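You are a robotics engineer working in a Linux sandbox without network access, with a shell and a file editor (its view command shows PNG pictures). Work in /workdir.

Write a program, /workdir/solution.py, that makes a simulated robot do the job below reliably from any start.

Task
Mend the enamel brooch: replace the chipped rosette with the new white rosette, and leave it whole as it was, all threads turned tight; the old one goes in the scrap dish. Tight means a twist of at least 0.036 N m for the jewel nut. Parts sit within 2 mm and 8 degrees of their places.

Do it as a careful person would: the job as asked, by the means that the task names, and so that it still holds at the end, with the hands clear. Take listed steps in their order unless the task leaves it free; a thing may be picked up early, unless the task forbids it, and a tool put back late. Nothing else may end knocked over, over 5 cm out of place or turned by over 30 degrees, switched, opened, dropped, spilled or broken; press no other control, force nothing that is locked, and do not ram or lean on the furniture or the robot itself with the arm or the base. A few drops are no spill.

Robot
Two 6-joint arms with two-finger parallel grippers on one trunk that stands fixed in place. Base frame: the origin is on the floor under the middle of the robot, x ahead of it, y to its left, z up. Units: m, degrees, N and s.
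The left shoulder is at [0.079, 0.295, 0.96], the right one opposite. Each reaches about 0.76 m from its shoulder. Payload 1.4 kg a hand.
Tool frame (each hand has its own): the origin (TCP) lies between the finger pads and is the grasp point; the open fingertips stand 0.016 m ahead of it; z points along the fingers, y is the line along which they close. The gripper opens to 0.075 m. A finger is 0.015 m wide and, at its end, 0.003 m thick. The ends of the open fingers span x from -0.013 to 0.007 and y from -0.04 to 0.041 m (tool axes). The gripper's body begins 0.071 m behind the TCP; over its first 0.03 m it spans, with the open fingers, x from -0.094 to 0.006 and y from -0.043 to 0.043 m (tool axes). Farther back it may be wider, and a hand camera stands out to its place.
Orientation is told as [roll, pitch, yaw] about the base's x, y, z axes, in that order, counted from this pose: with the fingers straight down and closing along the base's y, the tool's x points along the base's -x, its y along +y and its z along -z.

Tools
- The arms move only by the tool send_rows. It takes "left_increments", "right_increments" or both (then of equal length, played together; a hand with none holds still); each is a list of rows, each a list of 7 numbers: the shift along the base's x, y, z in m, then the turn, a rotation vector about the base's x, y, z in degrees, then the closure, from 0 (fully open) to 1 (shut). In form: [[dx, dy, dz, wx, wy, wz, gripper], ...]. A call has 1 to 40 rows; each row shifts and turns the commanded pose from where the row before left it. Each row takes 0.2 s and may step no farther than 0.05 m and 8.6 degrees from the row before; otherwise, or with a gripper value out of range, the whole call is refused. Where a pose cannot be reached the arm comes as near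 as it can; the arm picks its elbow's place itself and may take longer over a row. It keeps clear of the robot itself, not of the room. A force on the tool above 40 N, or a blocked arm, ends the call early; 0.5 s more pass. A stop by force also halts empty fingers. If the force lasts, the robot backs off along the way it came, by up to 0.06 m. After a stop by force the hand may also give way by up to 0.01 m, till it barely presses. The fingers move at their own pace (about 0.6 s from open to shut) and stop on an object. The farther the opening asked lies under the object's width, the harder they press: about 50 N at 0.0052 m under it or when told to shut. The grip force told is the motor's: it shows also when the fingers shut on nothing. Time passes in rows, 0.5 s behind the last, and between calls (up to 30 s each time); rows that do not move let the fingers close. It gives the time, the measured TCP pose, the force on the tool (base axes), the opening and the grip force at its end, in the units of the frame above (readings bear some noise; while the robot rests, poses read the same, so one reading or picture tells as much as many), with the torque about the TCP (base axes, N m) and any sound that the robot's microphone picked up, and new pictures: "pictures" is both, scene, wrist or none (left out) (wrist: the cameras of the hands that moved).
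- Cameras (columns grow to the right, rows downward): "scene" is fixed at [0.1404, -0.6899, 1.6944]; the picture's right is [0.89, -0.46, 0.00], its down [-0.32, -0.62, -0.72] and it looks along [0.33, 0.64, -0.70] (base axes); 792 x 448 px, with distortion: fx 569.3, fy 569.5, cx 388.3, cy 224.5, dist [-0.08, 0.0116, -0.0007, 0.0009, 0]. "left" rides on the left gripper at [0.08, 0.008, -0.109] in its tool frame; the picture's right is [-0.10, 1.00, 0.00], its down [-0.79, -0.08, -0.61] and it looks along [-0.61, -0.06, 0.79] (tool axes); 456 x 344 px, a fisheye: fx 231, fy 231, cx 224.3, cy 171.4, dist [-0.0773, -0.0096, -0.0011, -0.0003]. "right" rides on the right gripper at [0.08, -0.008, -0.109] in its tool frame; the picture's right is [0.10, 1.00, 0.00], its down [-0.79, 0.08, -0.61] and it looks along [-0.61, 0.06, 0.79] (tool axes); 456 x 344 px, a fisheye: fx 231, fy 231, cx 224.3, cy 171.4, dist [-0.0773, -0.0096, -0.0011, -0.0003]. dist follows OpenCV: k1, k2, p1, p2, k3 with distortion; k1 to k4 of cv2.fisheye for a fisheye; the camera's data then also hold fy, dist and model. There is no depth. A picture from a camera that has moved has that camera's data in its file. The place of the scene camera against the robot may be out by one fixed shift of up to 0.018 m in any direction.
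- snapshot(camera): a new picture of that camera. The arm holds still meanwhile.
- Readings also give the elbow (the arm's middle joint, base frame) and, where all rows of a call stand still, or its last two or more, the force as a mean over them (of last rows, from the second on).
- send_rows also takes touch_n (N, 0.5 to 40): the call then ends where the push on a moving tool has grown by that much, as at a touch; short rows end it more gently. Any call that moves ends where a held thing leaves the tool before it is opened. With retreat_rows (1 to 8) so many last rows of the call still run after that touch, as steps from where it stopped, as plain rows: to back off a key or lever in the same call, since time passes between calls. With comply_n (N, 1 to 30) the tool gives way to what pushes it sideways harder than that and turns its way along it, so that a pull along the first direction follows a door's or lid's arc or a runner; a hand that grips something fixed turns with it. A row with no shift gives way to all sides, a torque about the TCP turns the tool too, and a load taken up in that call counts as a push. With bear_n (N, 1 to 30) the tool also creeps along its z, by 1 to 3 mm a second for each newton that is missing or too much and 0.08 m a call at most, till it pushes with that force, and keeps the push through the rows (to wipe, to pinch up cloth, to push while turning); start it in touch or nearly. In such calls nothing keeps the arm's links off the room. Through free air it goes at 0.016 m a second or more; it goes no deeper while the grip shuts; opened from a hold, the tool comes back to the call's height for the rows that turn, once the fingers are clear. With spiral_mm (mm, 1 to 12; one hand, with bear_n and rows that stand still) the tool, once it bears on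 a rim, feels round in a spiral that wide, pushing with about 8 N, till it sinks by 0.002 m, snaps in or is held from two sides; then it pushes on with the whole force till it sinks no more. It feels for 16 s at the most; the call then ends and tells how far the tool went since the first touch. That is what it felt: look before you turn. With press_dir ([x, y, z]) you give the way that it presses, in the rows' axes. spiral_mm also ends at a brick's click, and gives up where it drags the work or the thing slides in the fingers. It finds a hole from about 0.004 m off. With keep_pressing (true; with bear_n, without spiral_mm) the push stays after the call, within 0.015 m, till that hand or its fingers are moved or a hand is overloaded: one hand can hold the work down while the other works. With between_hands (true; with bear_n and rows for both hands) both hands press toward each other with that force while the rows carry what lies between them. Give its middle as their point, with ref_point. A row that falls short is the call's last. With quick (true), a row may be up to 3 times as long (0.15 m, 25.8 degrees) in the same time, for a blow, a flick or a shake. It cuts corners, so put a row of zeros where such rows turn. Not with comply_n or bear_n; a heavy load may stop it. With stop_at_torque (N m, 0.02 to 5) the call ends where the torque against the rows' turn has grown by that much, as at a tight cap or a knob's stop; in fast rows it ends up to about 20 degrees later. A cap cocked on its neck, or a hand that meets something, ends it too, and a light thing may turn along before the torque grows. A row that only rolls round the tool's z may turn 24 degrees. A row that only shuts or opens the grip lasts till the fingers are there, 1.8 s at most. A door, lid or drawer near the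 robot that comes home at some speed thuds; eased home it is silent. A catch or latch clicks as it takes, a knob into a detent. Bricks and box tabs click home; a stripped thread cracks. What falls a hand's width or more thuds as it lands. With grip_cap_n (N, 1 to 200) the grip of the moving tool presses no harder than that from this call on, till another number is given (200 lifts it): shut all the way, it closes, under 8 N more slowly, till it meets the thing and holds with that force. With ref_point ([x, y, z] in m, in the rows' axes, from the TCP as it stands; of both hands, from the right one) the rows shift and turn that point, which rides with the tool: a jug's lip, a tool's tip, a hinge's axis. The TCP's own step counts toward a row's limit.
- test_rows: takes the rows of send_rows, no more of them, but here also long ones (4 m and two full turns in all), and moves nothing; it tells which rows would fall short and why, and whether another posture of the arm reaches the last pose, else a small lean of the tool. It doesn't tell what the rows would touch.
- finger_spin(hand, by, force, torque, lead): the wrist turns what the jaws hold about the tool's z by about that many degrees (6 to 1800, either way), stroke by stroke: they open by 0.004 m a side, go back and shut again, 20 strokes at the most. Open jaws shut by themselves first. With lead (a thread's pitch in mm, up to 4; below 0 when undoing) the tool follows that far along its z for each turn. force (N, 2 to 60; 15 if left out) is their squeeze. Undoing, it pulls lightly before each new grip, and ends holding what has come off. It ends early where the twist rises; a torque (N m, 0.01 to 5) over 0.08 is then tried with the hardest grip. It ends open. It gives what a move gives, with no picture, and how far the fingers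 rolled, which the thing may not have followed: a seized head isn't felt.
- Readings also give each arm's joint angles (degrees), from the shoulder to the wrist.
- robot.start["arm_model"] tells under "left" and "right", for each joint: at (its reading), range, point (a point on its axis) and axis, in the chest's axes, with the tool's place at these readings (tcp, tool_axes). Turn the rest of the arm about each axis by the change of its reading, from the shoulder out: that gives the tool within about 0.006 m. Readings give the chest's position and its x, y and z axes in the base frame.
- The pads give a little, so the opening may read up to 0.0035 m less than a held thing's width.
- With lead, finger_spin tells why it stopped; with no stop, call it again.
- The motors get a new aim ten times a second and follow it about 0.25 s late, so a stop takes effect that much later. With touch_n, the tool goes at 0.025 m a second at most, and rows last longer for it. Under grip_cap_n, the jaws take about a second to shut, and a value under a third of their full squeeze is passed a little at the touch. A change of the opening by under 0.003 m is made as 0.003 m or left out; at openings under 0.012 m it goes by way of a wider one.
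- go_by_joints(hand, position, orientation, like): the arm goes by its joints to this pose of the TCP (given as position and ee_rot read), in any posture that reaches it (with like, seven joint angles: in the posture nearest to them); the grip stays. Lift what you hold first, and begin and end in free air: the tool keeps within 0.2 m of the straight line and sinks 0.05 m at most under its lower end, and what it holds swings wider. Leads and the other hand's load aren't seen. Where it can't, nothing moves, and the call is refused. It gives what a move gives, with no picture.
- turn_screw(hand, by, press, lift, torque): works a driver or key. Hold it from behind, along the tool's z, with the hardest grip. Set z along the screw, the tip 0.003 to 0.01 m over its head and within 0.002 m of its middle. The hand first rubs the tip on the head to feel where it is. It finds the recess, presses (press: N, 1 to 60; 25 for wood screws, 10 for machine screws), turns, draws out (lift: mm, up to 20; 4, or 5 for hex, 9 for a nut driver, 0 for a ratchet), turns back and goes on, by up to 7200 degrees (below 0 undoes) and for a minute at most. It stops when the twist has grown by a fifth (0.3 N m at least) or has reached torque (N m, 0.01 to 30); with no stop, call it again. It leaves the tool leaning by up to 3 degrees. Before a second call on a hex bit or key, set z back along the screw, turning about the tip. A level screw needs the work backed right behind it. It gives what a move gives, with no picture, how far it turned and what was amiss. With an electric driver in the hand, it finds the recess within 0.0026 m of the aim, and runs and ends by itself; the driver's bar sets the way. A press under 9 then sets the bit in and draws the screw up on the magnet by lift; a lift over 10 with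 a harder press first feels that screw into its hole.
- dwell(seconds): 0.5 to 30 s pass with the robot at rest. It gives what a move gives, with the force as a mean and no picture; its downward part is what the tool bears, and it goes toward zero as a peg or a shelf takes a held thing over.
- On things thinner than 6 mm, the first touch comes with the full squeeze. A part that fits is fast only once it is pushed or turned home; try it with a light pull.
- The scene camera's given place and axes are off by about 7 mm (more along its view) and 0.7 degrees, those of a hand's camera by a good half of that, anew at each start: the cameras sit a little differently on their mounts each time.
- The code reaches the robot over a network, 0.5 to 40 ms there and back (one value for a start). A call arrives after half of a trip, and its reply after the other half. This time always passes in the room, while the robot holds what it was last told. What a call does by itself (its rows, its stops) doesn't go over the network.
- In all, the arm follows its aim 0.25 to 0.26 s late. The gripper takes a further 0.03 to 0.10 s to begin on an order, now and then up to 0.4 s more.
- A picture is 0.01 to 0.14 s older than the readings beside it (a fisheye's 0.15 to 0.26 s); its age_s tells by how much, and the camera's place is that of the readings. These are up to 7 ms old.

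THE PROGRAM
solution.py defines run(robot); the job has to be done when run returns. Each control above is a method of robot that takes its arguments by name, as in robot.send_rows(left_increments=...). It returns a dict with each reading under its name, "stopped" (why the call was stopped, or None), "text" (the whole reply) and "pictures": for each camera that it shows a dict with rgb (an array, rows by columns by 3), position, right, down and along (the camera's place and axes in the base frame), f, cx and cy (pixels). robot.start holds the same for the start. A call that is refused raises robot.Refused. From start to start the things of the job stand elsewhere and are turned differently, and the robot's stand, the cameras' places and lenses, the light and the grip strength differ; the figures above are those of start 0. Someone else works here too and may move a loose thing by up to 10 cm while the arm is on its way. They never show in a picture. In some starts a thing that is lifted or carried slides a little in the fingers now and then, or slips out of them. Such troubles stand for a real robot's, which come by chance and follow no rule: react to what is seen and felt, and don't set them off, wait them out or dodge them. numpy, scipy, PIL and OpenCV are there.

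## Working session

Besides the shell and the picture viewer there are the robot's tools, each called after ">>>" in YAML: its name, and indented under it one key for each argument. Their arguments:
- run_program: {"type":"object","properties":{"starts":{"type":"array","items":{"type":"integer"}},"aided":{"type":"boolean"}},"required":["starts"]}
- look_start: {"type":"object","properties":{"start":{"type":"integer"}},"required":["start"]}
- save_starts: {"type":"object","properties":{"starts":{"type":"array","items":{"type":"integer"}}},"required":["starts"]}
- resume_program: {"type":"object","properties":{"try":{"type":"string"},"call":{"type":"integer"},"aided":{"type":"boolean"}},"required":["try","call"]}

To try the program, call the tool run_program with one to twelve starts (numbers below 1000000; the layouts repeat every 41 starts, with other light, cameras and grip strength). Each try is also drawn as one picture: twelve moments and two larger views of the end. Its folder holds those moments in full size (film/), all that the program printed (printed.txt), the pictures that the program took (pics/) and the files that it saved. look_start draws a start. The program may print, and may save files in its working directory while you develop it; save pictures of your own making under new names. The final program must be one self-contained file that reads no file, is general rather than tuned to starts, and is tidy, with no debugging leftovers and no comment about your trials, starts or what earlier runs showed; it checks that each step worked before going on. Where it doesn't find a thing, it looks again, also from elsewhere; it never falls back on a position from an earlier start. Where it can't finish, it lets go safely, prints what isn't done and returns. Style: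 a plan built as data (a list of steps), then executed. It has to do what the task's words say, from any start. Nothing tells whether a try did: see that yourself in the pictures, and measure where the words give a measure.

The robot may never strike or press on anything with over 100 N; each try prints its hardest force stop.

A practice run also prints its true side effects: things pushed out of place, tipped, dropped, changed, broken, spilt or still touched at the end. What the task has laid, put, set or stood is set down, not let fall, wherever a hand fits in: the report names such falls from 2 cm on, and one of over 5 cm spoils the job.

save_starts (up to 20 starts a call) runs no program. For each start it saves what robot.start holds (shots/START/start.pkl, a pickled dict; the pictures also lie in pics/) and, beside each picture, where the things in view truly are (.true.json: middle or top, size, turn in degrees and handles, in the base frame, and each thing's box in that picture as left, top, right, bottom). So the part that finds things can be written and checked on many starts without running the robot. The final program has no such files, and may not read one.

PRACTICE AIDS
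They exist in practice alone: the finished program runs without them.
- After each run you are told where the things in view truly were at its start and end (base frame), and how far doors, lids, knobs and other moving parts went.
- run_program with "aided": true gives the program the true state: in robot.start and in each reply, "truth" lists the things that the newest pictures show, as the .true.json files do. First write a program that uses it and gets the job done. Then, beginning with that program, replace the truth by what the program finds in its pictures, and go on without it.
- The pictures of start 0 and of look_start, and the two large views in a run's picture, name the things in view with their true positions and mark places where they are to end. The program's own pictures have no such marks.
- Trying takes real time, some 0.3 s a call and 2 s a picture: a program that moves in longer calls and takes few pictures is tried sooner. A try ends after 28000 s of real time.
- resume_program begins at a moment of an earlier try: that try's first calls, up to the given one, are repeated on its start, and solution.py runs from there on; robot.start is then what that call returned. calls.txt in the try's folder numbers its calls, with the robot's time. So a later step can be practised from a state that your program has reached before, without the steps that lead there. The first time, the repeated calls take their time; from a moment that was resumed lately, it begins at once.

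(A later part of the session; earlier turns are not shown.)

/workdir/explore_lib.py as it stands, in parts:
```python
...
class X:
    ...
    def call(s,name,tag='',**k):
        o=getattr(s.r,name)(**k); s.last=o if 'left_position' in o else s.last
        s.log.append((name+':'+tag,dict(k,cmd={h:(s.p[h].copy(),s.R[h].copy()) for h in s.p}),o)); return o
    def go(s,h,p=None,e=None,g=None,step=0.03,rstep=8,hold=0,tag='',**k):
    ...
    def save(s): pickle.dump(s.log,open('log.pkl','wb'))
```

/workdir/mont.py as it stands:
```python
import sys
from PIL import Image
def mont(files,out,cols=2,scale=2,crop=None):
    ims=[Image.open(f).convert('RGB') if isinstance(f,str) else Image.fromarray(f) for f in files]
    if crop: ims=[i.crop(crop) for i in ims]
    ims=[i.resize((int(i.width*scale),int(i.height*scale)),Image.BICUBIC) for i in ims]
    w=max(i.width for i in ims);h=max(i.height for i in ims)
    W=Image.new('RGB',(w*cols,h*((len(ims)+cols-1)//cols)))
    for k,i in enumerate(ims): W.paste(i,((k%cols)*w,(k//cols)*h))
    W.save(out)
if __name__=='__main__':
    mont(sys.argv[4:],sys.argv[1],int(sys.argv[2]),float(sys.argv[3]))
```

View /workdir/my/a.png

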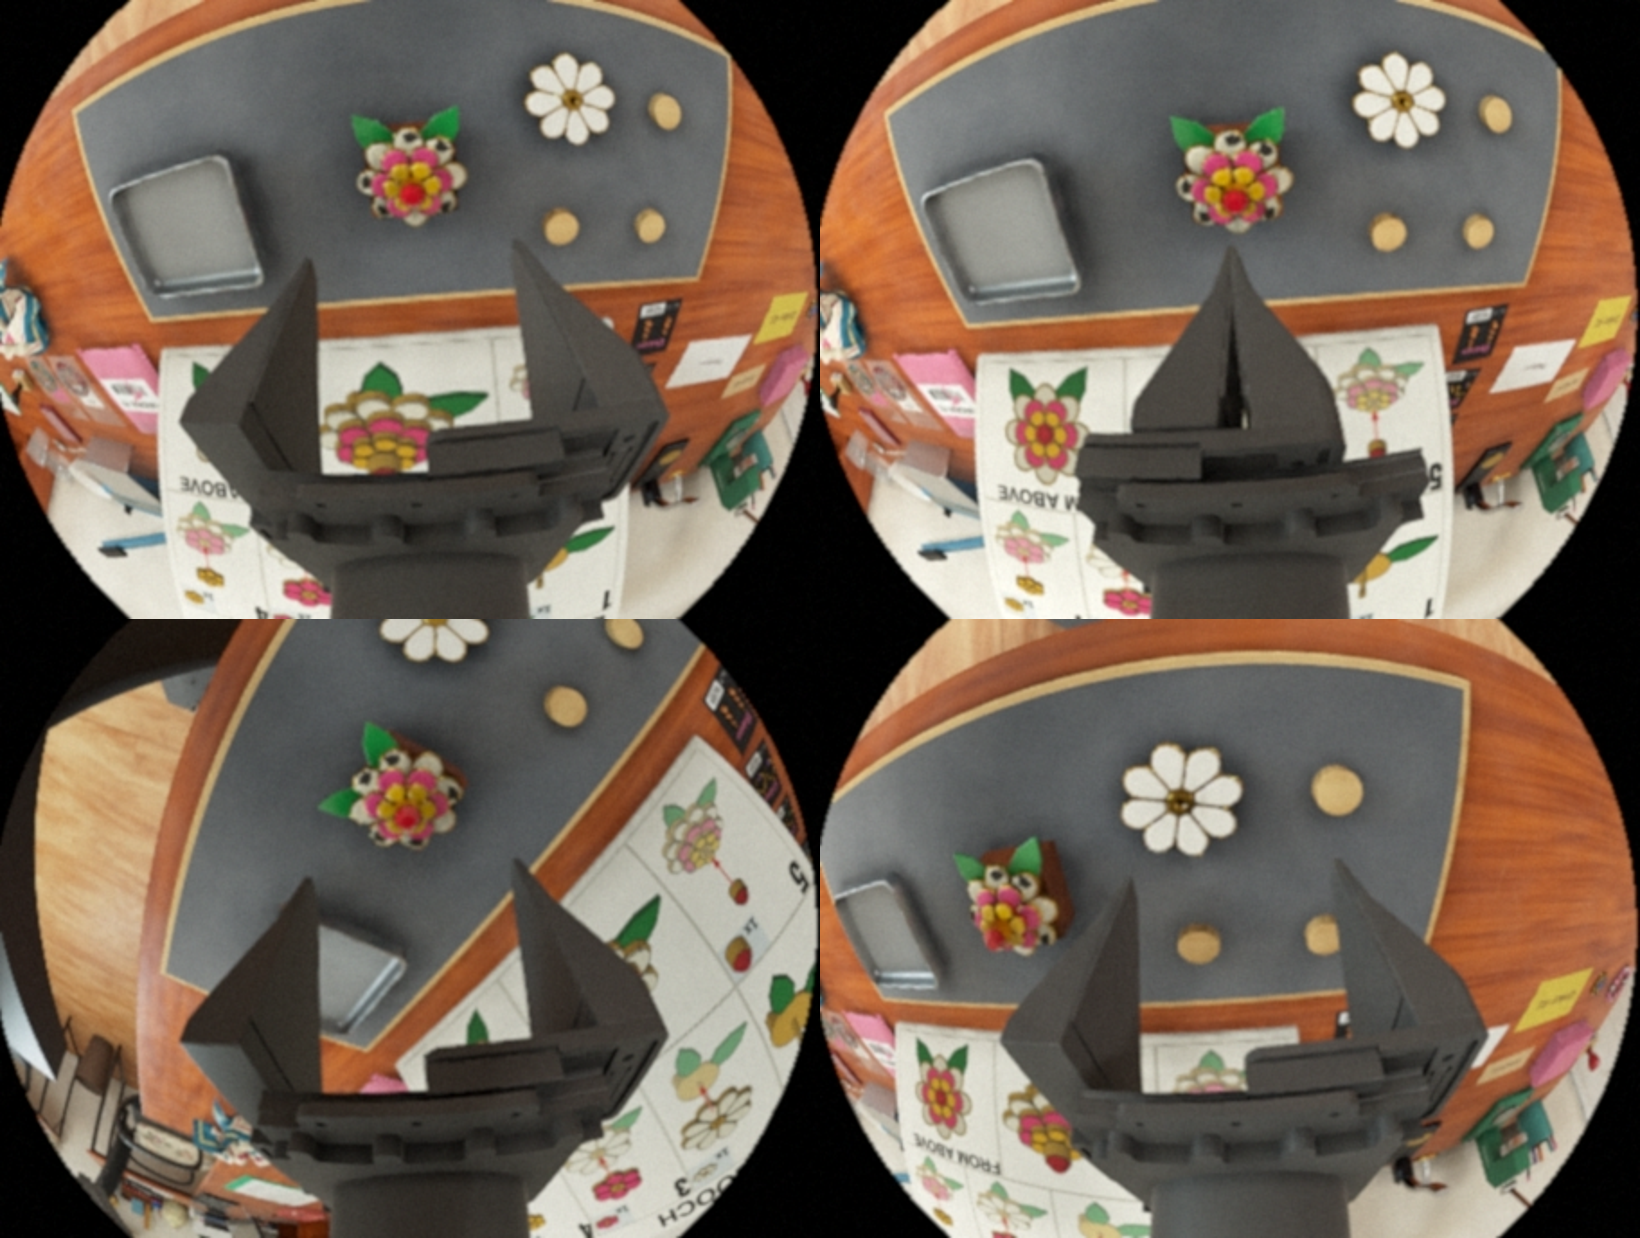

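```bash
cd /workdir; cat > kin.py <<'E'
import numpy as np
from scipy.spatial.transform import Rotation as Rot
R0=np.diag([-1.,1,-1])
def Rof(e): return Rot.from_euler('xyz',e,degrees=True).as_matrix()@R0
J=[0,1,3,4,5,6]
def rotm(a,t):
    K=np.array([[0,-a[2],a[1]],[a[2],0,-a[0]],[-a[1],a[0],0]])
    return np.eye(3)+np.sin(t)*K+(1-np.cos(t))*K@K
class Kin:
    def __init__(s,start,h):
        m=start['arm_model'][h]
        s.q0=np.array(m['at'])[J]; s.rng=np.array(m['range'])[J]
        s.P=np.array(m['point'])[J]+[0,0,0.96]; s.A=np.array(m['axis'])[J]; s.A/=np.linalg.norm(s.A,axis=1)[:,None]
        s.p0=np.array(m['tcp'])+[0,0,0.96]; s.R0=Rot.from_matrix(np.array(m['tool_axes']).T).as_matrix()
    def fk(s,q,jac=False):
        R=np.eye(3);t=np.zeros(3);As=[];Ps=[]
        for a,p,d in zip(s.A,s.P,np.radians(q-s.q0)):
            As.append(R@a);Ps.append(R@p+t)
            M=rotm(a,d); t=t+R@(p-M@p); R=R@M
        p=R@s.p0+t
        if jac:
            As=np.array(As);return p,R@s.R0,np.vstack([np.cross(As,p-np.array(Ps)).T,As.T])
        return p,R@s.R0
    def ik(s,p,R,q):
        q=np.array(q,float)
        for i in range(30):
            pp,RR,Jm=s.fk(q,True)
            e=np.r_[p-pp,Rot.from_matrix(R@RR.T).as_rotvec()]
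            d=np.linalg.solve(Jm.T@Jm+1e-8*np.eye(6),Jm.T@e); q+=np.degrees(np.clip(d,-.3,.3))
            if np.abs(d).max()<1e-7:break
        return q
E
cat > an1.py <<'E'
import pickle,sys
from kin import *
np.set_printoptions(precision=2,suppress=True,linewidth=200,floatmode='fixed',sign=' ')
L=pickle.load(open(sys.argv[1],'rb')); h='left'
K=Kin(L[0][2],h)
for n,k,o in L[2:]:
    q=np.array(o[h+'_joint angles'])[J]
    p,R=K.fk(q)
    qq=K.ik(np.array(o[h+'_position']),Rof(o[h+'_ee_rot']),q)
    qc=K.ik(*k['cmd'][h],q)
    Jm=K.fk(qq,True)[2]
    tau=Jm.T@np.r_[o[h+'_ft_force'],o[h+'_wrist_torque']]
    print(n[10:].ljust(3),'%.2f'%np.abs(qq-q).max(),qq,'c-q',qc-qq,'tau',tau)
print([ (k,v) for k,v in L[3][2].items() if k in('truth',)])
E
python3 an1.py runs/005_start2/log.pkl | cut -c1-330
```

```text
    0.02 [ 34.02  50.01  43.49  84.99  89.20  33.82] c-q [ 0.54  2.11 -2.89  2.28  0.80  0.74] tau [-0.24  1.43  2.18  1.79  0.19 -0.28]
    0.18 [ 34.13  49.35  54.98  75.53  89.25  34.04] c-q [ 0.42  1.20 -0.09 -0.97  0.75  0.52] tau [-0.42 -0.50 -0.44 -0.16  0.07 -0.04]
    0.06 [ 34.15  49.46  58.23  71.68  89.22  34.06] c-q [ 0.41  1.52  0.46 -1.33  0.77  0.50] tau [-0.22 -0.41 -0.19  0.09  0.02 -0.05]
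    0.26 [ 34.16  49.85  58.14  71.01  89.23  34.06] c-q [ 0.40  1.13  0.55 -0.67  0.77  0.50] tau [-0.26 -0.52 -0.06  0.30  0.01 -0.07]
    0.08 [ 34.18  49.87  58.23  70.95  89.31  34.08] c-q [ 0.38  1.10  0.46 -0.61  0.69  0.48] tau [-0.09  0.27  0.60  0.54  0.04 -0.09]
    0.17 [ 34.20  49.88  58.33  70.70  89.28  34.01] c-q [ 0.36  1.09  0.36 -0.36  0.72  0.56] tau [-0.26 -0.33 -0.26 -0.05  0.06 -0.04]
    0.24 [ 34.22  49.94  58.26  70.76  89.37  34.03] c-q [ 0.34  1.03  0.42 -0.42  0.63  0.54] tau [ 0.51 -0.07  0.83  1.00 -0.22 -0.09]
    0.12 [ 34.26  49.89  58.38  70.67  89.51  34.06] c-q [ 0.30  1.08  0.30 -0.33  0.49  0.50] tau [ 0.23  0.19  0.78  0.77 -0.05 -0.10]
dx  0.11 [ 34.27  50.09  58.29  70.79  89.48  34.07] c-q [ 0.22  1.14 -0.06 -0.24  0.52  0.42] tau [-0.50  0.37  1.00  0.93  0.20 -0.17]
dx  0.06 [ 34.26  50.08  58.36  70.73  89.48  34.06] c-q [ 0.17  1.41 -0.60  0.02  0.52  0.37] tau [ 0.39  0.55  1.46  1.30 -0.14 -0.11]
dx  0.05 [ 34.23  50.31  58.38  70.70  89.45  34.04] c-q [ 0.12  1.43 -1.09  0.27  0.55  0.32] tau [ 0.10  0.67  1.80  1.62 -0.01 -0.19]
dx  0.08 [ 34.18  50.75  57.73  70.77  89.42  33.98] c-q [ 0.11  1.25 -0.91  0.41  0.58  0.31] tau [ 0.31  1.06  1.85  1.42 -0.03 -0.18]
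dx  0.08 [ 34.17  50.77  57.68  70.79  89.42  33.98] c-q [ 0.05  1.49 -1.35  0.61  0.58  0.25] tau [ 0.02  0.67  1.55  1.33  0.01 -0.16]
dx  0.08 [ 34.17  50.77  57.68  70.79  89.42  33.98] c-q [ 0.12  1.23 -0.87  0.39  0.58  0.31] tau [ 0.28  0.33  1.46  1.46 -0.08 -0.17]
dx  0.08 [ 34.20  50.78  57.67  70.80  89.42  34.00] c-q [ 0.16  0.96 -0.38  0.17  0.58  0.35] tau [-0.01  0.91  1.51  1.13  0.03 -0.16]
dx  0.12 [ 34.23  50.69  57.82  70.66  89.48  34.03] c-q [ 0.19  0.79 -0.06  0.10  0.52  0.39] tau [ 0.03  0.27  0.56  0.47 -0.00 -0.07]
dx  0.05 [ 34.25  50.68  57.83  70.65  89.48  34.05] c-q [ 0.25  0.55  0.39 -0.10  0.52  0.45] tau [-0.29  0.26  0.34  0.22  0.11 -0.07]
dx  0.06 [ 34.26  50.70  57.82  70.65  89.48  34.06] c-q [ 0.30  0.27  0.87 -0.30  0.52  0.50] tau [-0.32 -0.22  0.11  0.29  0.04 -0.04]
dx  0.07 [ 34.29  50.63  58.02  70.65  89.50  34.09] c-q [ 0.34  0.09  1.12 -0.51  0.49  0.54] tau [-0.56 -0.48 -0.80 -0.59  0.10  0.04]
dx  0.08 [ 34.29  50.67  58.17  70.68  89.47  34.10] c-q [ 0.40 -0.20  1.42 -0.75  0.52  0.60] tau [-0.79 -0.78 -1.28 -0.97  0.21  0.02]
dy  0.12 [ 34.27  50.66  58.78  70.67  89.44  34.08] c-q [ 0.32 -0.36  1.12 -0.87  0.56  0.52] tau [-0.03 -0.88 -1.25 -0.83 -0.06  0.06]
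dy  0.03 [ 34.30  50.63  58.90  70.63  89.52  34.10] c-q [ 0.20 -0.50  1.31 -0.97  0.47  0.40] tau [-0.08 -0.76 -1.35 -1.04 -0.09  0.10]
dy  0.11 [ 34.31  50.55  59.76  70.44  89.49  34.11] c-q [ 0.09 -0.58  0.75 -0.91  0.50  0.29] tau [-0.15 -0.86 -1.33 -0.94 -0.06  0.11]
dy  0.10 [ 34.29  50.62  59.62  70.50  89.49  34.09] c-q [ 0.01 -0.82  1.19 -1.11  0.50  0.21] tau [-0.25 -0.53 -1.35 -1.18 -0.02  0.11]
dy  0.06 [ 34.19  50.62  59.79  70.42  89.44  33.99] c-q [ 0.01 -0.98  1.32 -1.16  0.56  0.21] tau [-0.35 -0.58 -1.20 -0.98  0.03  0.07]
dy  0.09 [ 34.29  50.58  59.95  70.35  89.52  34.09] c-q [ 0.00 -0.78  0.86 -0.96  0.48  0.21] tau [-0.17 -0.35 -0.91 -0.81 -0.03  0.12]
dy  0.10 [ 34.30  50.60  59.92  70.37  89.52  34.10] c-q [ 0.09 -0.63  0.59 -0.84  0.48  0.30] tau [ 0.10 -0.75 -0.94 -0.53 -0.15  0.10]
dy  0.09 [ 34.33  50.60  59.91  70.37  89.52  34.03] c-q [ 0.17 -0.46  0.29 -0.71  0.48  0.47] tau [-0.10 -0.03 -0.19 -0.19  0.02  0.00]
dy  0.06 [ 34.35  50.59  59.93  70.36  89.52  34.04] c-q [ 0.25 -0.29 -0.03 -0.57  0.48  0.55] tau [ 0.23 -0.07 -0.04  0.01 -0.15 -0.02]
dy  0.06 [ 34.36  50.58  59.93  70.38  89.52  34.06] c-q [ 0.33 -0.11 -0.33 -0.44  0.48  0.64] tau [ 0.72  0.34  0.96  0.88 -0.30 -0.08]
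dy  0.05 [ 34.50  50.61  59.92  70.35  89.52  34.20] c-q [ 0.29  0.04 -0.64 -0.28  0.48  0.60] tau [-0.12  0.59  1.21  0.98  0.07 -0.18]
dy  0.10 [ 34.53  50.62  59.90  70.36  89.52  34.33] c-q [ 0.36  0.20 -0.93 -0.15  0.48  0.57] tau [-0.46  0.59  1.20  0.97  0.23 -0.19]
dz  0.07 [ 34.54  50.67  59.72  70.44  89.43  34.34] c-q [ 0.35  0.12 -0.92 -0.02  0.56  0.56] tau [-0.30  0.78  1.40  1.07  0.15 -0.17]
dz  0.17 [ 34.56  50.56  59.86  70.33  89.49  34.36] c-q [ 0.33  0.20 -1.24  0.29  0.51  0.54] tau [-0.14  0.93  1.45  1.05  0.08 -0.18]
dz  0.09 [ 34.58  50.66  59.36  70.50  89.52  34.39] c-q [ 0.31  0.07 -0.92  0.33  0.48  0.51] tau [-0.40  1.12  1.65  1.11  0.21 -0.17]
dz  0.07 [ 34.59  50.68  58.86  70.77  89.55  34.30] c-q [ 0.30  0.02 -0.59  0.26  0.45  0.60] tau [ 0.05  1.17  1.64  1.09  0.03 -0.16]
dz  0.10 [ 34.58  50.60  58.95  70.83  89.49  34.28] c-q [ 0.32  0.07 -0.86  0.40  0.50  0.62] tau [-0.34  0.94  1.41  0.97  0.18 -0.17]
dz  0.10 [ 34.59  50.61  58.90  70.87  89.49  34.29] c-q [ 0.31  0.09 -0.63  0.16  0.50  0.61] tau [-0.23  0.98  1.66  1.22  0.16 -0.21]
dz  0.14 [ 34.59  50.70  58.75  70.94  89.49  34.30] c-q [ 0.30  0.03 -0.30 -0.11  0.50  0.60] tau [-0.06  0.73  1.08  0.75  0.05 -0.12]
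dz  0.07 [ 34.62  50.63  58.85  70.82  89.55  34.32] c-q [ 0.28  0.13 -0.23 -0.20  0.45  0.58] tau [-0.12  0.86  1.15  0.74  0.07 -0.10]
dz  0.07 [ 34.63  50.65  58.83  70.81  89.55  34.33] c-q [ 0.27  0.14 -0.04 -0.40  0.45  0.57] tau [-0.34  0.19  0.50  0.45  0.10 -0.09]
dz  0.06 [ 34.64  50.67  58.80  70.83  89.55  34.34] c-q [ 0.26  0.15  0.16 -0.61  0.45  0.56] tau [ 0.42  0.38  0.60  0.45 -0.11 -0.06]
    0.10 [ 39.26  52.07  53.50  73.57  89.41 -17.74] c-q [ 0.53  0.43  0.13  0.30  0.59 -2.48] tau [-0.22  0.04  0.28  0.30  0.03  0.02]
    0.12 [ 32.47  44.88  69.36  67.98  89.47  74.44] c-q [-0.25 -2.01  1.38 -1.59  0.52  2.78] tau [ 0.24 -0.17 -1.32 -1.27 -0.18  0.25]
    0.05 [ 22.15  36.12  91.37  54.55  89.67  23.04] c-q [-0.19 -1.85  0.96 -1.15  0.32 -1.07] tau [-0.08 -0.41 -1.45 -1.08 -0.01  0.11]
[('truth', [{'name': 'new white rosette', 'centre': [0.368, 0.125, 0.77], 'size': [0.058, 0.058, 0.006], 'yaw': -80.0, 'tilt': 0, 'foot_top_z': [0.767, 0.773]}, {'name': 'pink rosette', 'centre': [0.408, 0.03, 0.794], 'size': [0.043, 0.04, 0.006], 'yaw': -90.0, 'tilt': 0, 'foot_top_z': [0.792, 0.797]}, {'name': 'yellow rosette',
```

```bash
cd /workdir; cat > body.py <<'E'
def eul(yaw,roll=0,pitch=0):
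    M=Rot.from_euler('zxy',[yaw,roll,pitch],degrees=True)
    return M.as_euler('xyz',degrees=True)
def run(robot):
    x=X(robot)
    T={t['name']:t for t in robot.start['truth']}
    b=np.array(T['chipped rosette']['centre'])
    try:
        x.go('left',[0.33,0.30,0.95],[0,0,0])
        for p,e in [([0,0,0.10],[0,0,0]),([0,0,0.07],[0,0,40]),([-0.02,0.10,0.04],[0,0,40]),([0.0,-0.14,0.05],[0,0,0]),([0.05,0.05,0.12],[0,0,20]),([0,0,0.07],[0,0,90]),([0,0,0.07],[0,0,-40])]:
            x.go('right',b+p,e,pictures='wrist',hold=2)
        x.go('right',b+[-0.02,-0.08,0.10],eul(90,55),pictures='wrist',hold=2)
        x.go('right',b+[0,-0.03,0.075],eul(90,55),pictures='wrist',hold=2)
        x.go('right',b+[0,-0.02,0.06],eul(90,55),pictures='both',hold=2)
        x.go('right',[0.36,-0.02,0.93],eul(90,60),hold=2)
        x.go('left',[0.36,0.08,0.89],[0,0,0],g=1,hold=2,pictures='wrist')
        x.call('snapshot',camera='right')
        x.go('left',[0.36,0.05,0.89],[0,0,0],g=1,hold=2,pictures='wrist')
        x.call('snapshot',camera='right')
        x.go('left',[0.36,0.08,0.89],[0,0,0],g=0,hold=2,pictures='wrist')
        x.call('snapshot',camera='right')
        x.go('left',[0.36,0.08,0.89],[0,0,-60],g=0.6,hold=2,pictures='both')
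        x.call('snapshot',camera='right')
        x.go('right',[0.28,-0.25,0.97],[0,0,0],hold=2)
        for p,e in [([-0.04,0.095,0.06],[0,0,0]),([-0.04,0.095,0.02],[0,0,-45]),([0.03,0.14,0.02],[0,0,0]),([0.03,0.14,0.05],[0,0,60]),([0,0,0.06],[0,0,-90]),([0,0,0.06],[0,-20,-30])]:
            x.go('left',b+p,e,g=0,pictures='wrist',hold=2)
    finally: x.save()
E
cat explore_lib.py body.py > solution.py
```

```text
(no output)
```

>>> run_program:
  starts: [3]
  aided: true

```text
start 3: the program ran to its end; ended at 54 s after 27 calls; force stops 0; side effects: none; picture: runs/006_start3/film.png
truly, at the start (base frame, m): new white rosette middle [0.318, 0.125, 0.77], turned -80.0 degrees; pink rosette middle [0.358, 0.03, 0.794], turned -90.0 degrees; yellow rosette middle [0.358, 0.03, 0.8], turned -90.0 degrees; jewel nut middle [0.358, 0.03, 0.809], turned -90.0 degrees; chipped rosette middle [0.358, 0.03, 0.789], turned -90.0 degrees; scrap dish top [0.378, -0.13, 0.763], turned 180.0 degrees; brooch back middle [0.347, 0.03, 0.791], turned -90.0 degrees; brooch board middle [0.358, 0.03, 0.766], turned -90.0 degrees; scrap dish middle [0.378, -0.13, 0.768], turned -90.0 degrees; orange earring card middle [0.53, 0.25, 0.753], turned -85.0 degrees; brooch leaflet middle [0.602, -0.02, 0.883], turned -90.0 degrees; purple earring card middle [0.615, 0.245, 0.753], turned -94.0 degrees; thank you card middle [0.6, 0.375, 0.75], turned -94.0 degrees
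truly, at the end (base frame, m): new white rosette middle [0.318, 0.125, 0.77], turned -80.0 degrees; pink rosette middle [0.358, 0.03, 0.794], turned -90.0 degrees; yellow rosette middle [0.358, 0.03, 0.8], turned -90.0 degrees; jewel nut middle [0.358, 0.03, 0.809], turned -90.0 degrees; chipped rosette middle [0.358, 0.03, 0.789], turned -90.0 degrees; scrap dish top [0.378, -0.13, 0.763], turned 180.0 degrees; brooch back middle [0.347, 0.03, 0.791], turned -90.0 degrees; brooch board middle [0.358, 0.03, 0.766], turned -90.0 degrees; scrap dish middle [0.378, -0.13, 0.768], turned -90.0 degrees; brooch leaflet middle [0.602, -0.02, 0.883], turned -90.0 degrees; orange earring card middle [0.53, 0.25, 0.753], turned -85.0 degrees; scarf middle [0.414, -0.544, 0.773], its own corners [[0.385, -0.571, 0.755], [0.335, -0.63, 0.797], [0.347, -0.458, 0.75], [0.449, -0.441, 0.75]], 23% lying open; purple earring card middle [0.615, 0.245, 0.753], turned -94.0 degrees; padded mailer middle [0.58, -0.32, 0.757], turned -88.0 degrees; bracelet sleeve middle [0.596, -0.465, 0.756], turned -90.0 degrees; green earring card middle [0.7, 0.25, 0.753], turned -88.0 degrees
truly, parts that move: label printer print button slides from 0 (shut) to 2 (open) mm: -0 at the start, -0 to -0 on the way, -0 at the end
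w 0.0749 None t 4.0
 right cmd [0.358 0.03  0.859] err mm [ 0.2 -1.1 10.4] rot [0.5, -0.7, 39.0] F [-2.5, -3.0, 0.4] w 0.0749 None t 6.0
 right cmd [0.338 0.13  0.829] err mm [ 10.6 -42.   19.1] rot [0.8, -1.7, 40.6] F [-1.8, -3.4, 1.1] w 0.0749 None t 7.1
 right cmd [ 0.358 -0.11   0.839] err mm [  7.4 -48.6   7.8] rot [-0.4, 1.2, 0.5] F [3.9, 0.5, -0.5] w 0.0749 None t 9.8
 right cmd [0.408 0.08  0.909] err mm [  4.1 -78.8   5.2] rot [1.7, -3.2, 15.7] F [-4.5, -2.9, -0.8] w 0.0749 None t 11.5
 right cmd [0.358 0.03  0.859] err mm [ -3.3 -87.1  -8.4] rot [0.9, 0.6, 85.4] F [3.9, 3.0, -0.7] w 0.0749 None t 14.2
 right cmd [0.358 0.03  0.859] err mm [ -6.5 -83.4  -8. ] rot [-1.2, 0.3, -42.8] F [3.4, 2.4, -0.9] w 0.0749 None t 18.6
 right cmd [ 0.338 -0.05   0.889] err mm [ -5.3 -86.1  -2.6] rot [5.3, -54.6, 83.0] F [-3.7, 1.2, -0.5] w 0.0749 None t 22.9
 right cmd [0.358 0.    0.864] err mm [-10.4 -86.7   0.9] rot [6.8, -55.5, 82.8] F [-3.4, -0.3, 0.9] w 0.0749 None t 24.2
 right cmd [0.358 0.01  0.849] err mm [ -2.2 -85.3   6.8] rot [4.6, -56.2, 84.5] F [0.8, -0.2, 1.1] w 0.0749 None t 25.3
 right cmd [ 0.36 -0.02  0.93] err mm [ -7.  -86.8 -12.3] rot [8.5, -58.7, 80.5] F [-0.8, 1.1, -2.9] w 0.0749 None t 26.9
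 left cmd [0.36 0.08 0.89] err mm [-4.8  3.5  1.8] rot [-0.4, 0.2, -0.6] F [-3.8, 2.6, -0.8] w 0.0 None t 29.4
 left cmd [0.36 0.05 0.89] err mm [-2.4  2.5  2.4] rot [-0.7, -0.3, -0.6] F [-3.2, 2.6, -0.4] w 0.0 None t 30.5
 left cmd [0.36 0.08 0.89] err mm [-2.2 -1.  -5.5] rot [0.5, 1.1, 0.6] F [4.0, -2.8, 0.1] w 0.0744 None t 31.6
 left cmd [0.36 0.08 0.89] err mm [ 0.8  0.1 -0.6] rot [-0.2, 0.0, -58.9] F [1.5, -0.5, -0.1] w 0.0305 None t 34.1
 right cmd [ 0.28 -0.25  0.97] err mm [ -4.3 -80.3  -2.6] rot [0.8, -0.9, -2.9] F [-3.0, 1.6, -2.1] w 0.0749 None t 37.9
 left cmd [0.318 0.125 0.849] err mm [-2.  -0.8 -3.8] rot [0.4, 1.1, -1.2] F [2.4, -0.7, -0.7] w 0.0749 None t 40.4
 left cmd [0.318 0.125 0.809] err mm [ 3.7 -3.   7.3] rot [0.1, -1.0, -43.8] F [0.8, 0.7, 1.2] w 0.0749 None t 42.5
 left cmd [0.388 0.17  0.809] err mm [-1.8  0.1  3.8] rot [-0.3, -0.8, -1.0] F [-3.1, 1.0, 0.9] w 0.0749 None t 44.6
 left cmd [0.388 0.17  0.839] err mm [ 2.  -3.4 -4.2] rot [0.2, 0.1, 58.8] F [3.3, -1.0, 0.1] w 0.0749 None t 47.2
 left cmd [0.358 0.03  0.849] err mm [-1.2  0.2  4.5] rot [0.3, -0.5, -88.8] F [-3.8, 2.5, 0.0] w 0.0749 None t 51.9
 left cmd [0.358 0.03  0.849] err mm [-3.3 -2.1 -7.4] rot [0.1, -18.5, -31.2] F [3.5, -3.2, -0.6] w 0.0749 None t 54.4
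```

```bash
cd /workdir; python3 -c "
import pickle
L=pickle.load(open('runs/006_start3/log.pkl','rb'))
for i in (4,6,7):
    n,k,o=L[i]; print(i,[l for l in o['text'].split('\n') if not l.startswith(('left_','chest','right_ft','right_wr','right_gr'))])
print([k for k in L[4][2]])
"; ls runs/006_start3/pics | grep png | tr '\n' ' '
```

```text
4 ['time: 7.1', 'right_position: [0.3486, 0.088, 0.8481]', 'right_ee_rot: [0.8, -1.7, 40.6]', 'right_joint angles: [52.2, 72.7, 0.0, 19.4, 86.1, 89.5, 11.5]', 'right_elbow: [0.227, -0.085, 1.038]', 'right hand out of reach, approached as far as the arm can: row 3 (row 3: joint 4 at its end (1 is at the shoulder); short by 0.023 m and 0.0 degrees)', "right joints allow a turn about the tool's z of: [100.0, -130.0]"]
6 ['time: 11.5', 'right_position: [0.4121, 0.0012, 0.9142]', 'right_ee_rot: [1.7, -3.2, 15.7]', 'right_joint angles: [38.3, 57.1, 0.0, 34.4, 84.8, 89.7, 22.6]', 'right_elbow: [0.2501, -0.1499, 1.1029]', 'right hand out of reach, approached as far as the arm can: row 6 (row 6: joint 4 at its end (1 is at the shoulder); short by 0.011 m and 1.0 degrees)', "right joints allow a turn about the tool's z of: [90.0, -10.0]"]
7 ['time: 14.2', 'right_position: [0.3547, -0.0571, 0.8506]', 'right_ee_rot: [0.9, 0.6, 85.4]', 'right_mean force: [3.54, 2.73, -0.17]', 'right_joint angles: [43.8, 37.1, 0.0, 85.2, 58.8, 89.7, -41.6]', 'right_elbow: [0.189, -0.1761, 1.171]', "right joints allow a turn about the tool's z of: [170.0, -70.0]"]
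['stopped', 'text', 'time', 'left_position', 'left_ee_rot', 'left_ft_force', 'left_wrist_torque', 'left_gripper_width', 'left_grip_force', 'left_joint angles', 'left_elbow', 'right_position', 'right_ee_rot', 'right_ft_force', 'right_wrist_torque', 'right_gripper_width', 'right_grip_force', 'right_joint angles', 'right_elbow', 'right hand out of reach, approached as far as the arm can', "right joints allow a turn about the tool's z of", 'chest position', 'chest axes', 'truth', 'pictures']
000_left.png 000_right.png 000_scene.png 002_right.png 003_right.png 005_right.png 006_right.png 007_right.png 009_right.png 010_right.png 012_right.png 013_right.png 015_right.png 015_scene.png 017_left.png 018_right.png 019_left.png 021_right.png 022_left.png 023_right.png 024_left.png 024_scene.png 025_right.png 027_left.png 029_left.png 030_left.png 031_left.png 033_left.png 034_left.png 
```

```bash
cd /workdir; P=runs/006_start3/pics; python3 mont.py my/a.png 2 1.8 $P/013_right.png $P/021_right.png $P/025_right.png $P/029_left.png
```

```text
(no output)
```

View /workdir/my/a.png

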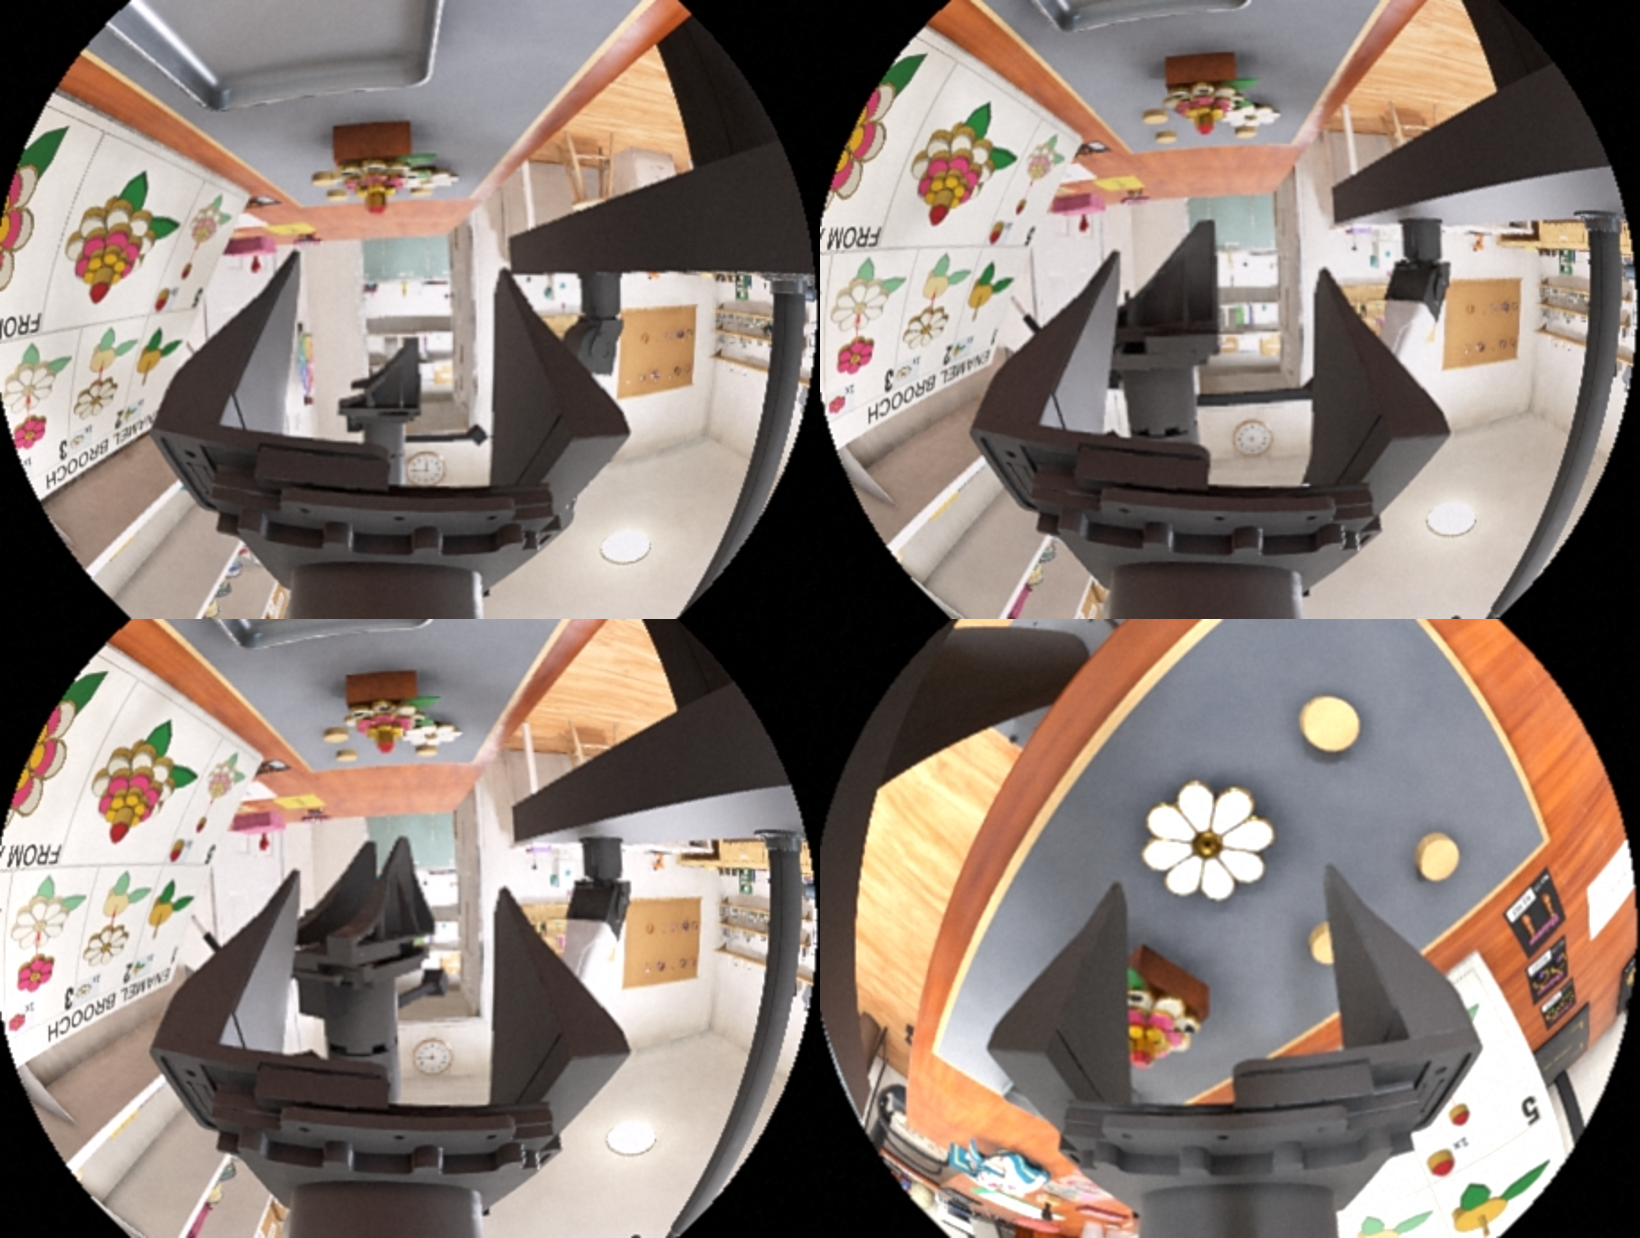

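```bash
cd /workdir; python3 -c "
from PIL import Image
P='runs/006_start3/pics/'
W=Image.new('RGB',(1600,1000))
W.paste(Image.open(P+'021_right.png').crop((170,112,240,200)).resize((560,704),Image.BICUBIC),(0,0))
W.paste(Image.open(P+'029_left.png').crop((170,82,260,164)).resize((540,492),Image.BICUBIC),(560,0))
W.paste(Image.open(P+'013_right.png').crop((170,55,260,130)).resize((540,450),Image.BICUBIC),(560,500))
W.paste(Image.open(P+'033_left.png').crop((180,55,280,155)).resize((500,500),Image.BICUBIC),(1100,0))
W.paste(Image.open(P+'034_left.png').crop((180,55,280,155)).resize((500,500),Image.BICUBIC),(1100,500))
W.save('my/a.png')
"
```

```text
(no output)
```

View /workdir/my/a.png

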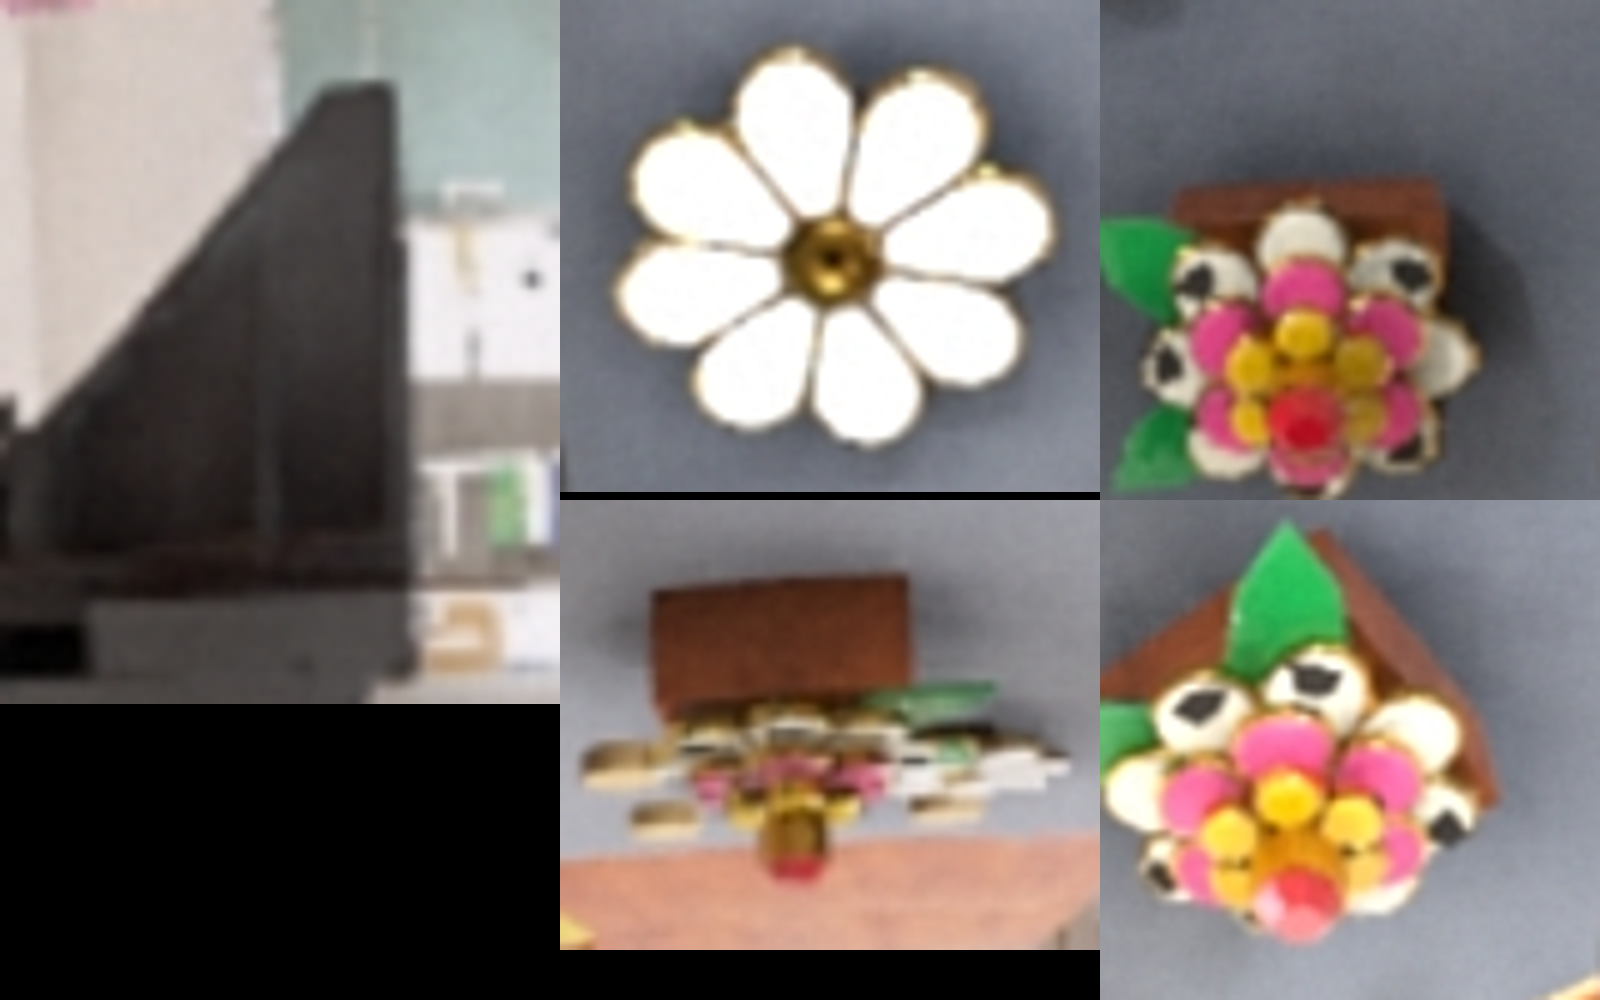

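```bash
cd /workdir; cat > cam.py <<'E'
import numpy as np, cv2
from scipy.spatial.transform import Rotation as Rot
def pose(R=np.eye(3),p=(0,0,0)):
    T=np.eye(4);T[:3,:3]=R;T[:3,3]=p;return T
def inv(T): return pose(T[:3,:3].T,-T[:3,:3].T@T[:3,3])
def app(T,P): return P@T[:3,:3].T+T[:3,3]
def twist(d): return pose(Rot.from_rotvec(d[3:6]).as_matrix(),d[:3])
class Pic:
    def __init__(s,d):
        s.rgb=d['rgb'].astype(np.float32); s.f=np.array([d['f'],d.get('fy',d['f'])]); s.c=np.array([d['cx'],d['cy']]); s.k=np.array(d['dist'])
        s.read=pose(Rot.from_matrix(np.array([d['right'],d['down'],d['along']]).T).as_matrix(),d['position'])
    def proj(s,Pc):
        r=np.hypot(Pc[...,0],Pc[...,1])+1e-12; t=np.arctan2(r,Pc[...,2]); t2=t*t;k=s.k
        return Pc[...,:2]*(t*(1+t2*(k[0]+t2*(k[1]+t2*(k[2]+t2*k[3]))))/r)[...,None]*s.f+s.c
    def ray(s,uv):
        m=(np.asarray(uv,float)-s.c)/s.f; d=np.hypot(m[...,0],m[...,1])+1e-12; t=d.copy();k=s.k
        for i in range(12):
            t2=t*t; t=np.minimum(d/(1+t2*(k[0]+t2*(k[1]+t2*(k[2]+t2*k[3])))),1.5)
        return np.concatenate([m*(np.sin(t)/d)[...,None],np.cos(t)[...,None]],-1)
    def sample(s,img,uv,interp=cv2.INTER_LINEAR):
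        return cv2.remap(img,uv[...,0].astype(np.float32),uv[...,1].astype(np.float32),interp)
    def top(s,T,z,x0,x1,y0,y1,res,img=None):
        X,Y=np.meshgrid(np.arange(x0,x1,res),np.arange(y0,y1,res),indexing='ij')
        return s.sample(s.rgb if img is None else img,s.proj(app(inv(T),np.stack([X,Y,X*0+z],-1))),cv2.INTER_CUBIC)
E
cat > t1.py <<'E'
import pickle
from cam import *
from PIL import Image
from mont import mont
ims=[]
for run,b,ids in (('005_start2',(0.408,0.03),(2,4)),('006_start3',(0.358,0.03),(2,3,22,24))):
    L=pickle.load(open(f'runs/{run}/log.pkl','rb'))
    for i in ids:
        o=L[i][2]; h=[k for k in o['pictures'] if k!='scene'][0]
        p=Pic(o['pictures'][h]); T=pose(p=(-b[0],-b[1],-0.759))@p.read
        im=np.clip(p.top(T,0,-.16,.16,-.3,.3,.001),0,255).astype(np.uint8).copy()
        cv2.rectangle(im,(50,50),(550,270),(0,255,0),1)
        ims.append(im)
mont(ims,'my/a.png',2,1.2)
p=Pic(L[23][2]['pictures']['left'])
np.set_printoptions(linewidth=200)
print(p.rgb[120,100-48:100-28].astype(int).T)
L=pickle.load(open(f'runs/005_start2/log.pkl','rb'))
p=Pic(L[4][2]['pictures']['left'])
print(p.rgb[150:172,250].astype(int).T)
E
python3 t1.py
```

```text
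[[255 255 255 251 251 253 254 255 255 255 255 254 254 252 253 252 253 255 255 255]
 [245 245 235 224 220 222 223 223 222 217 211 205 199 196 199 201 207 220 228 227]
 [179 178 166 154 148 149 150 149 149 143 138 131 127 125 129 132 140 152 158 157]]
[[ 99 100 102 102 101 100  98 100 100  96  95 109 139 175 196 187 174 159 156 154 155 159]
 [101 104 103 105 104 104 102 104 103  99  96 103 125 153 164 145 117  92  85  80  82  87]
 [103 104 105 105 105 105 103 103 103 100  94  95 103 115 116  95  70  49  42  40  44  47]]
```

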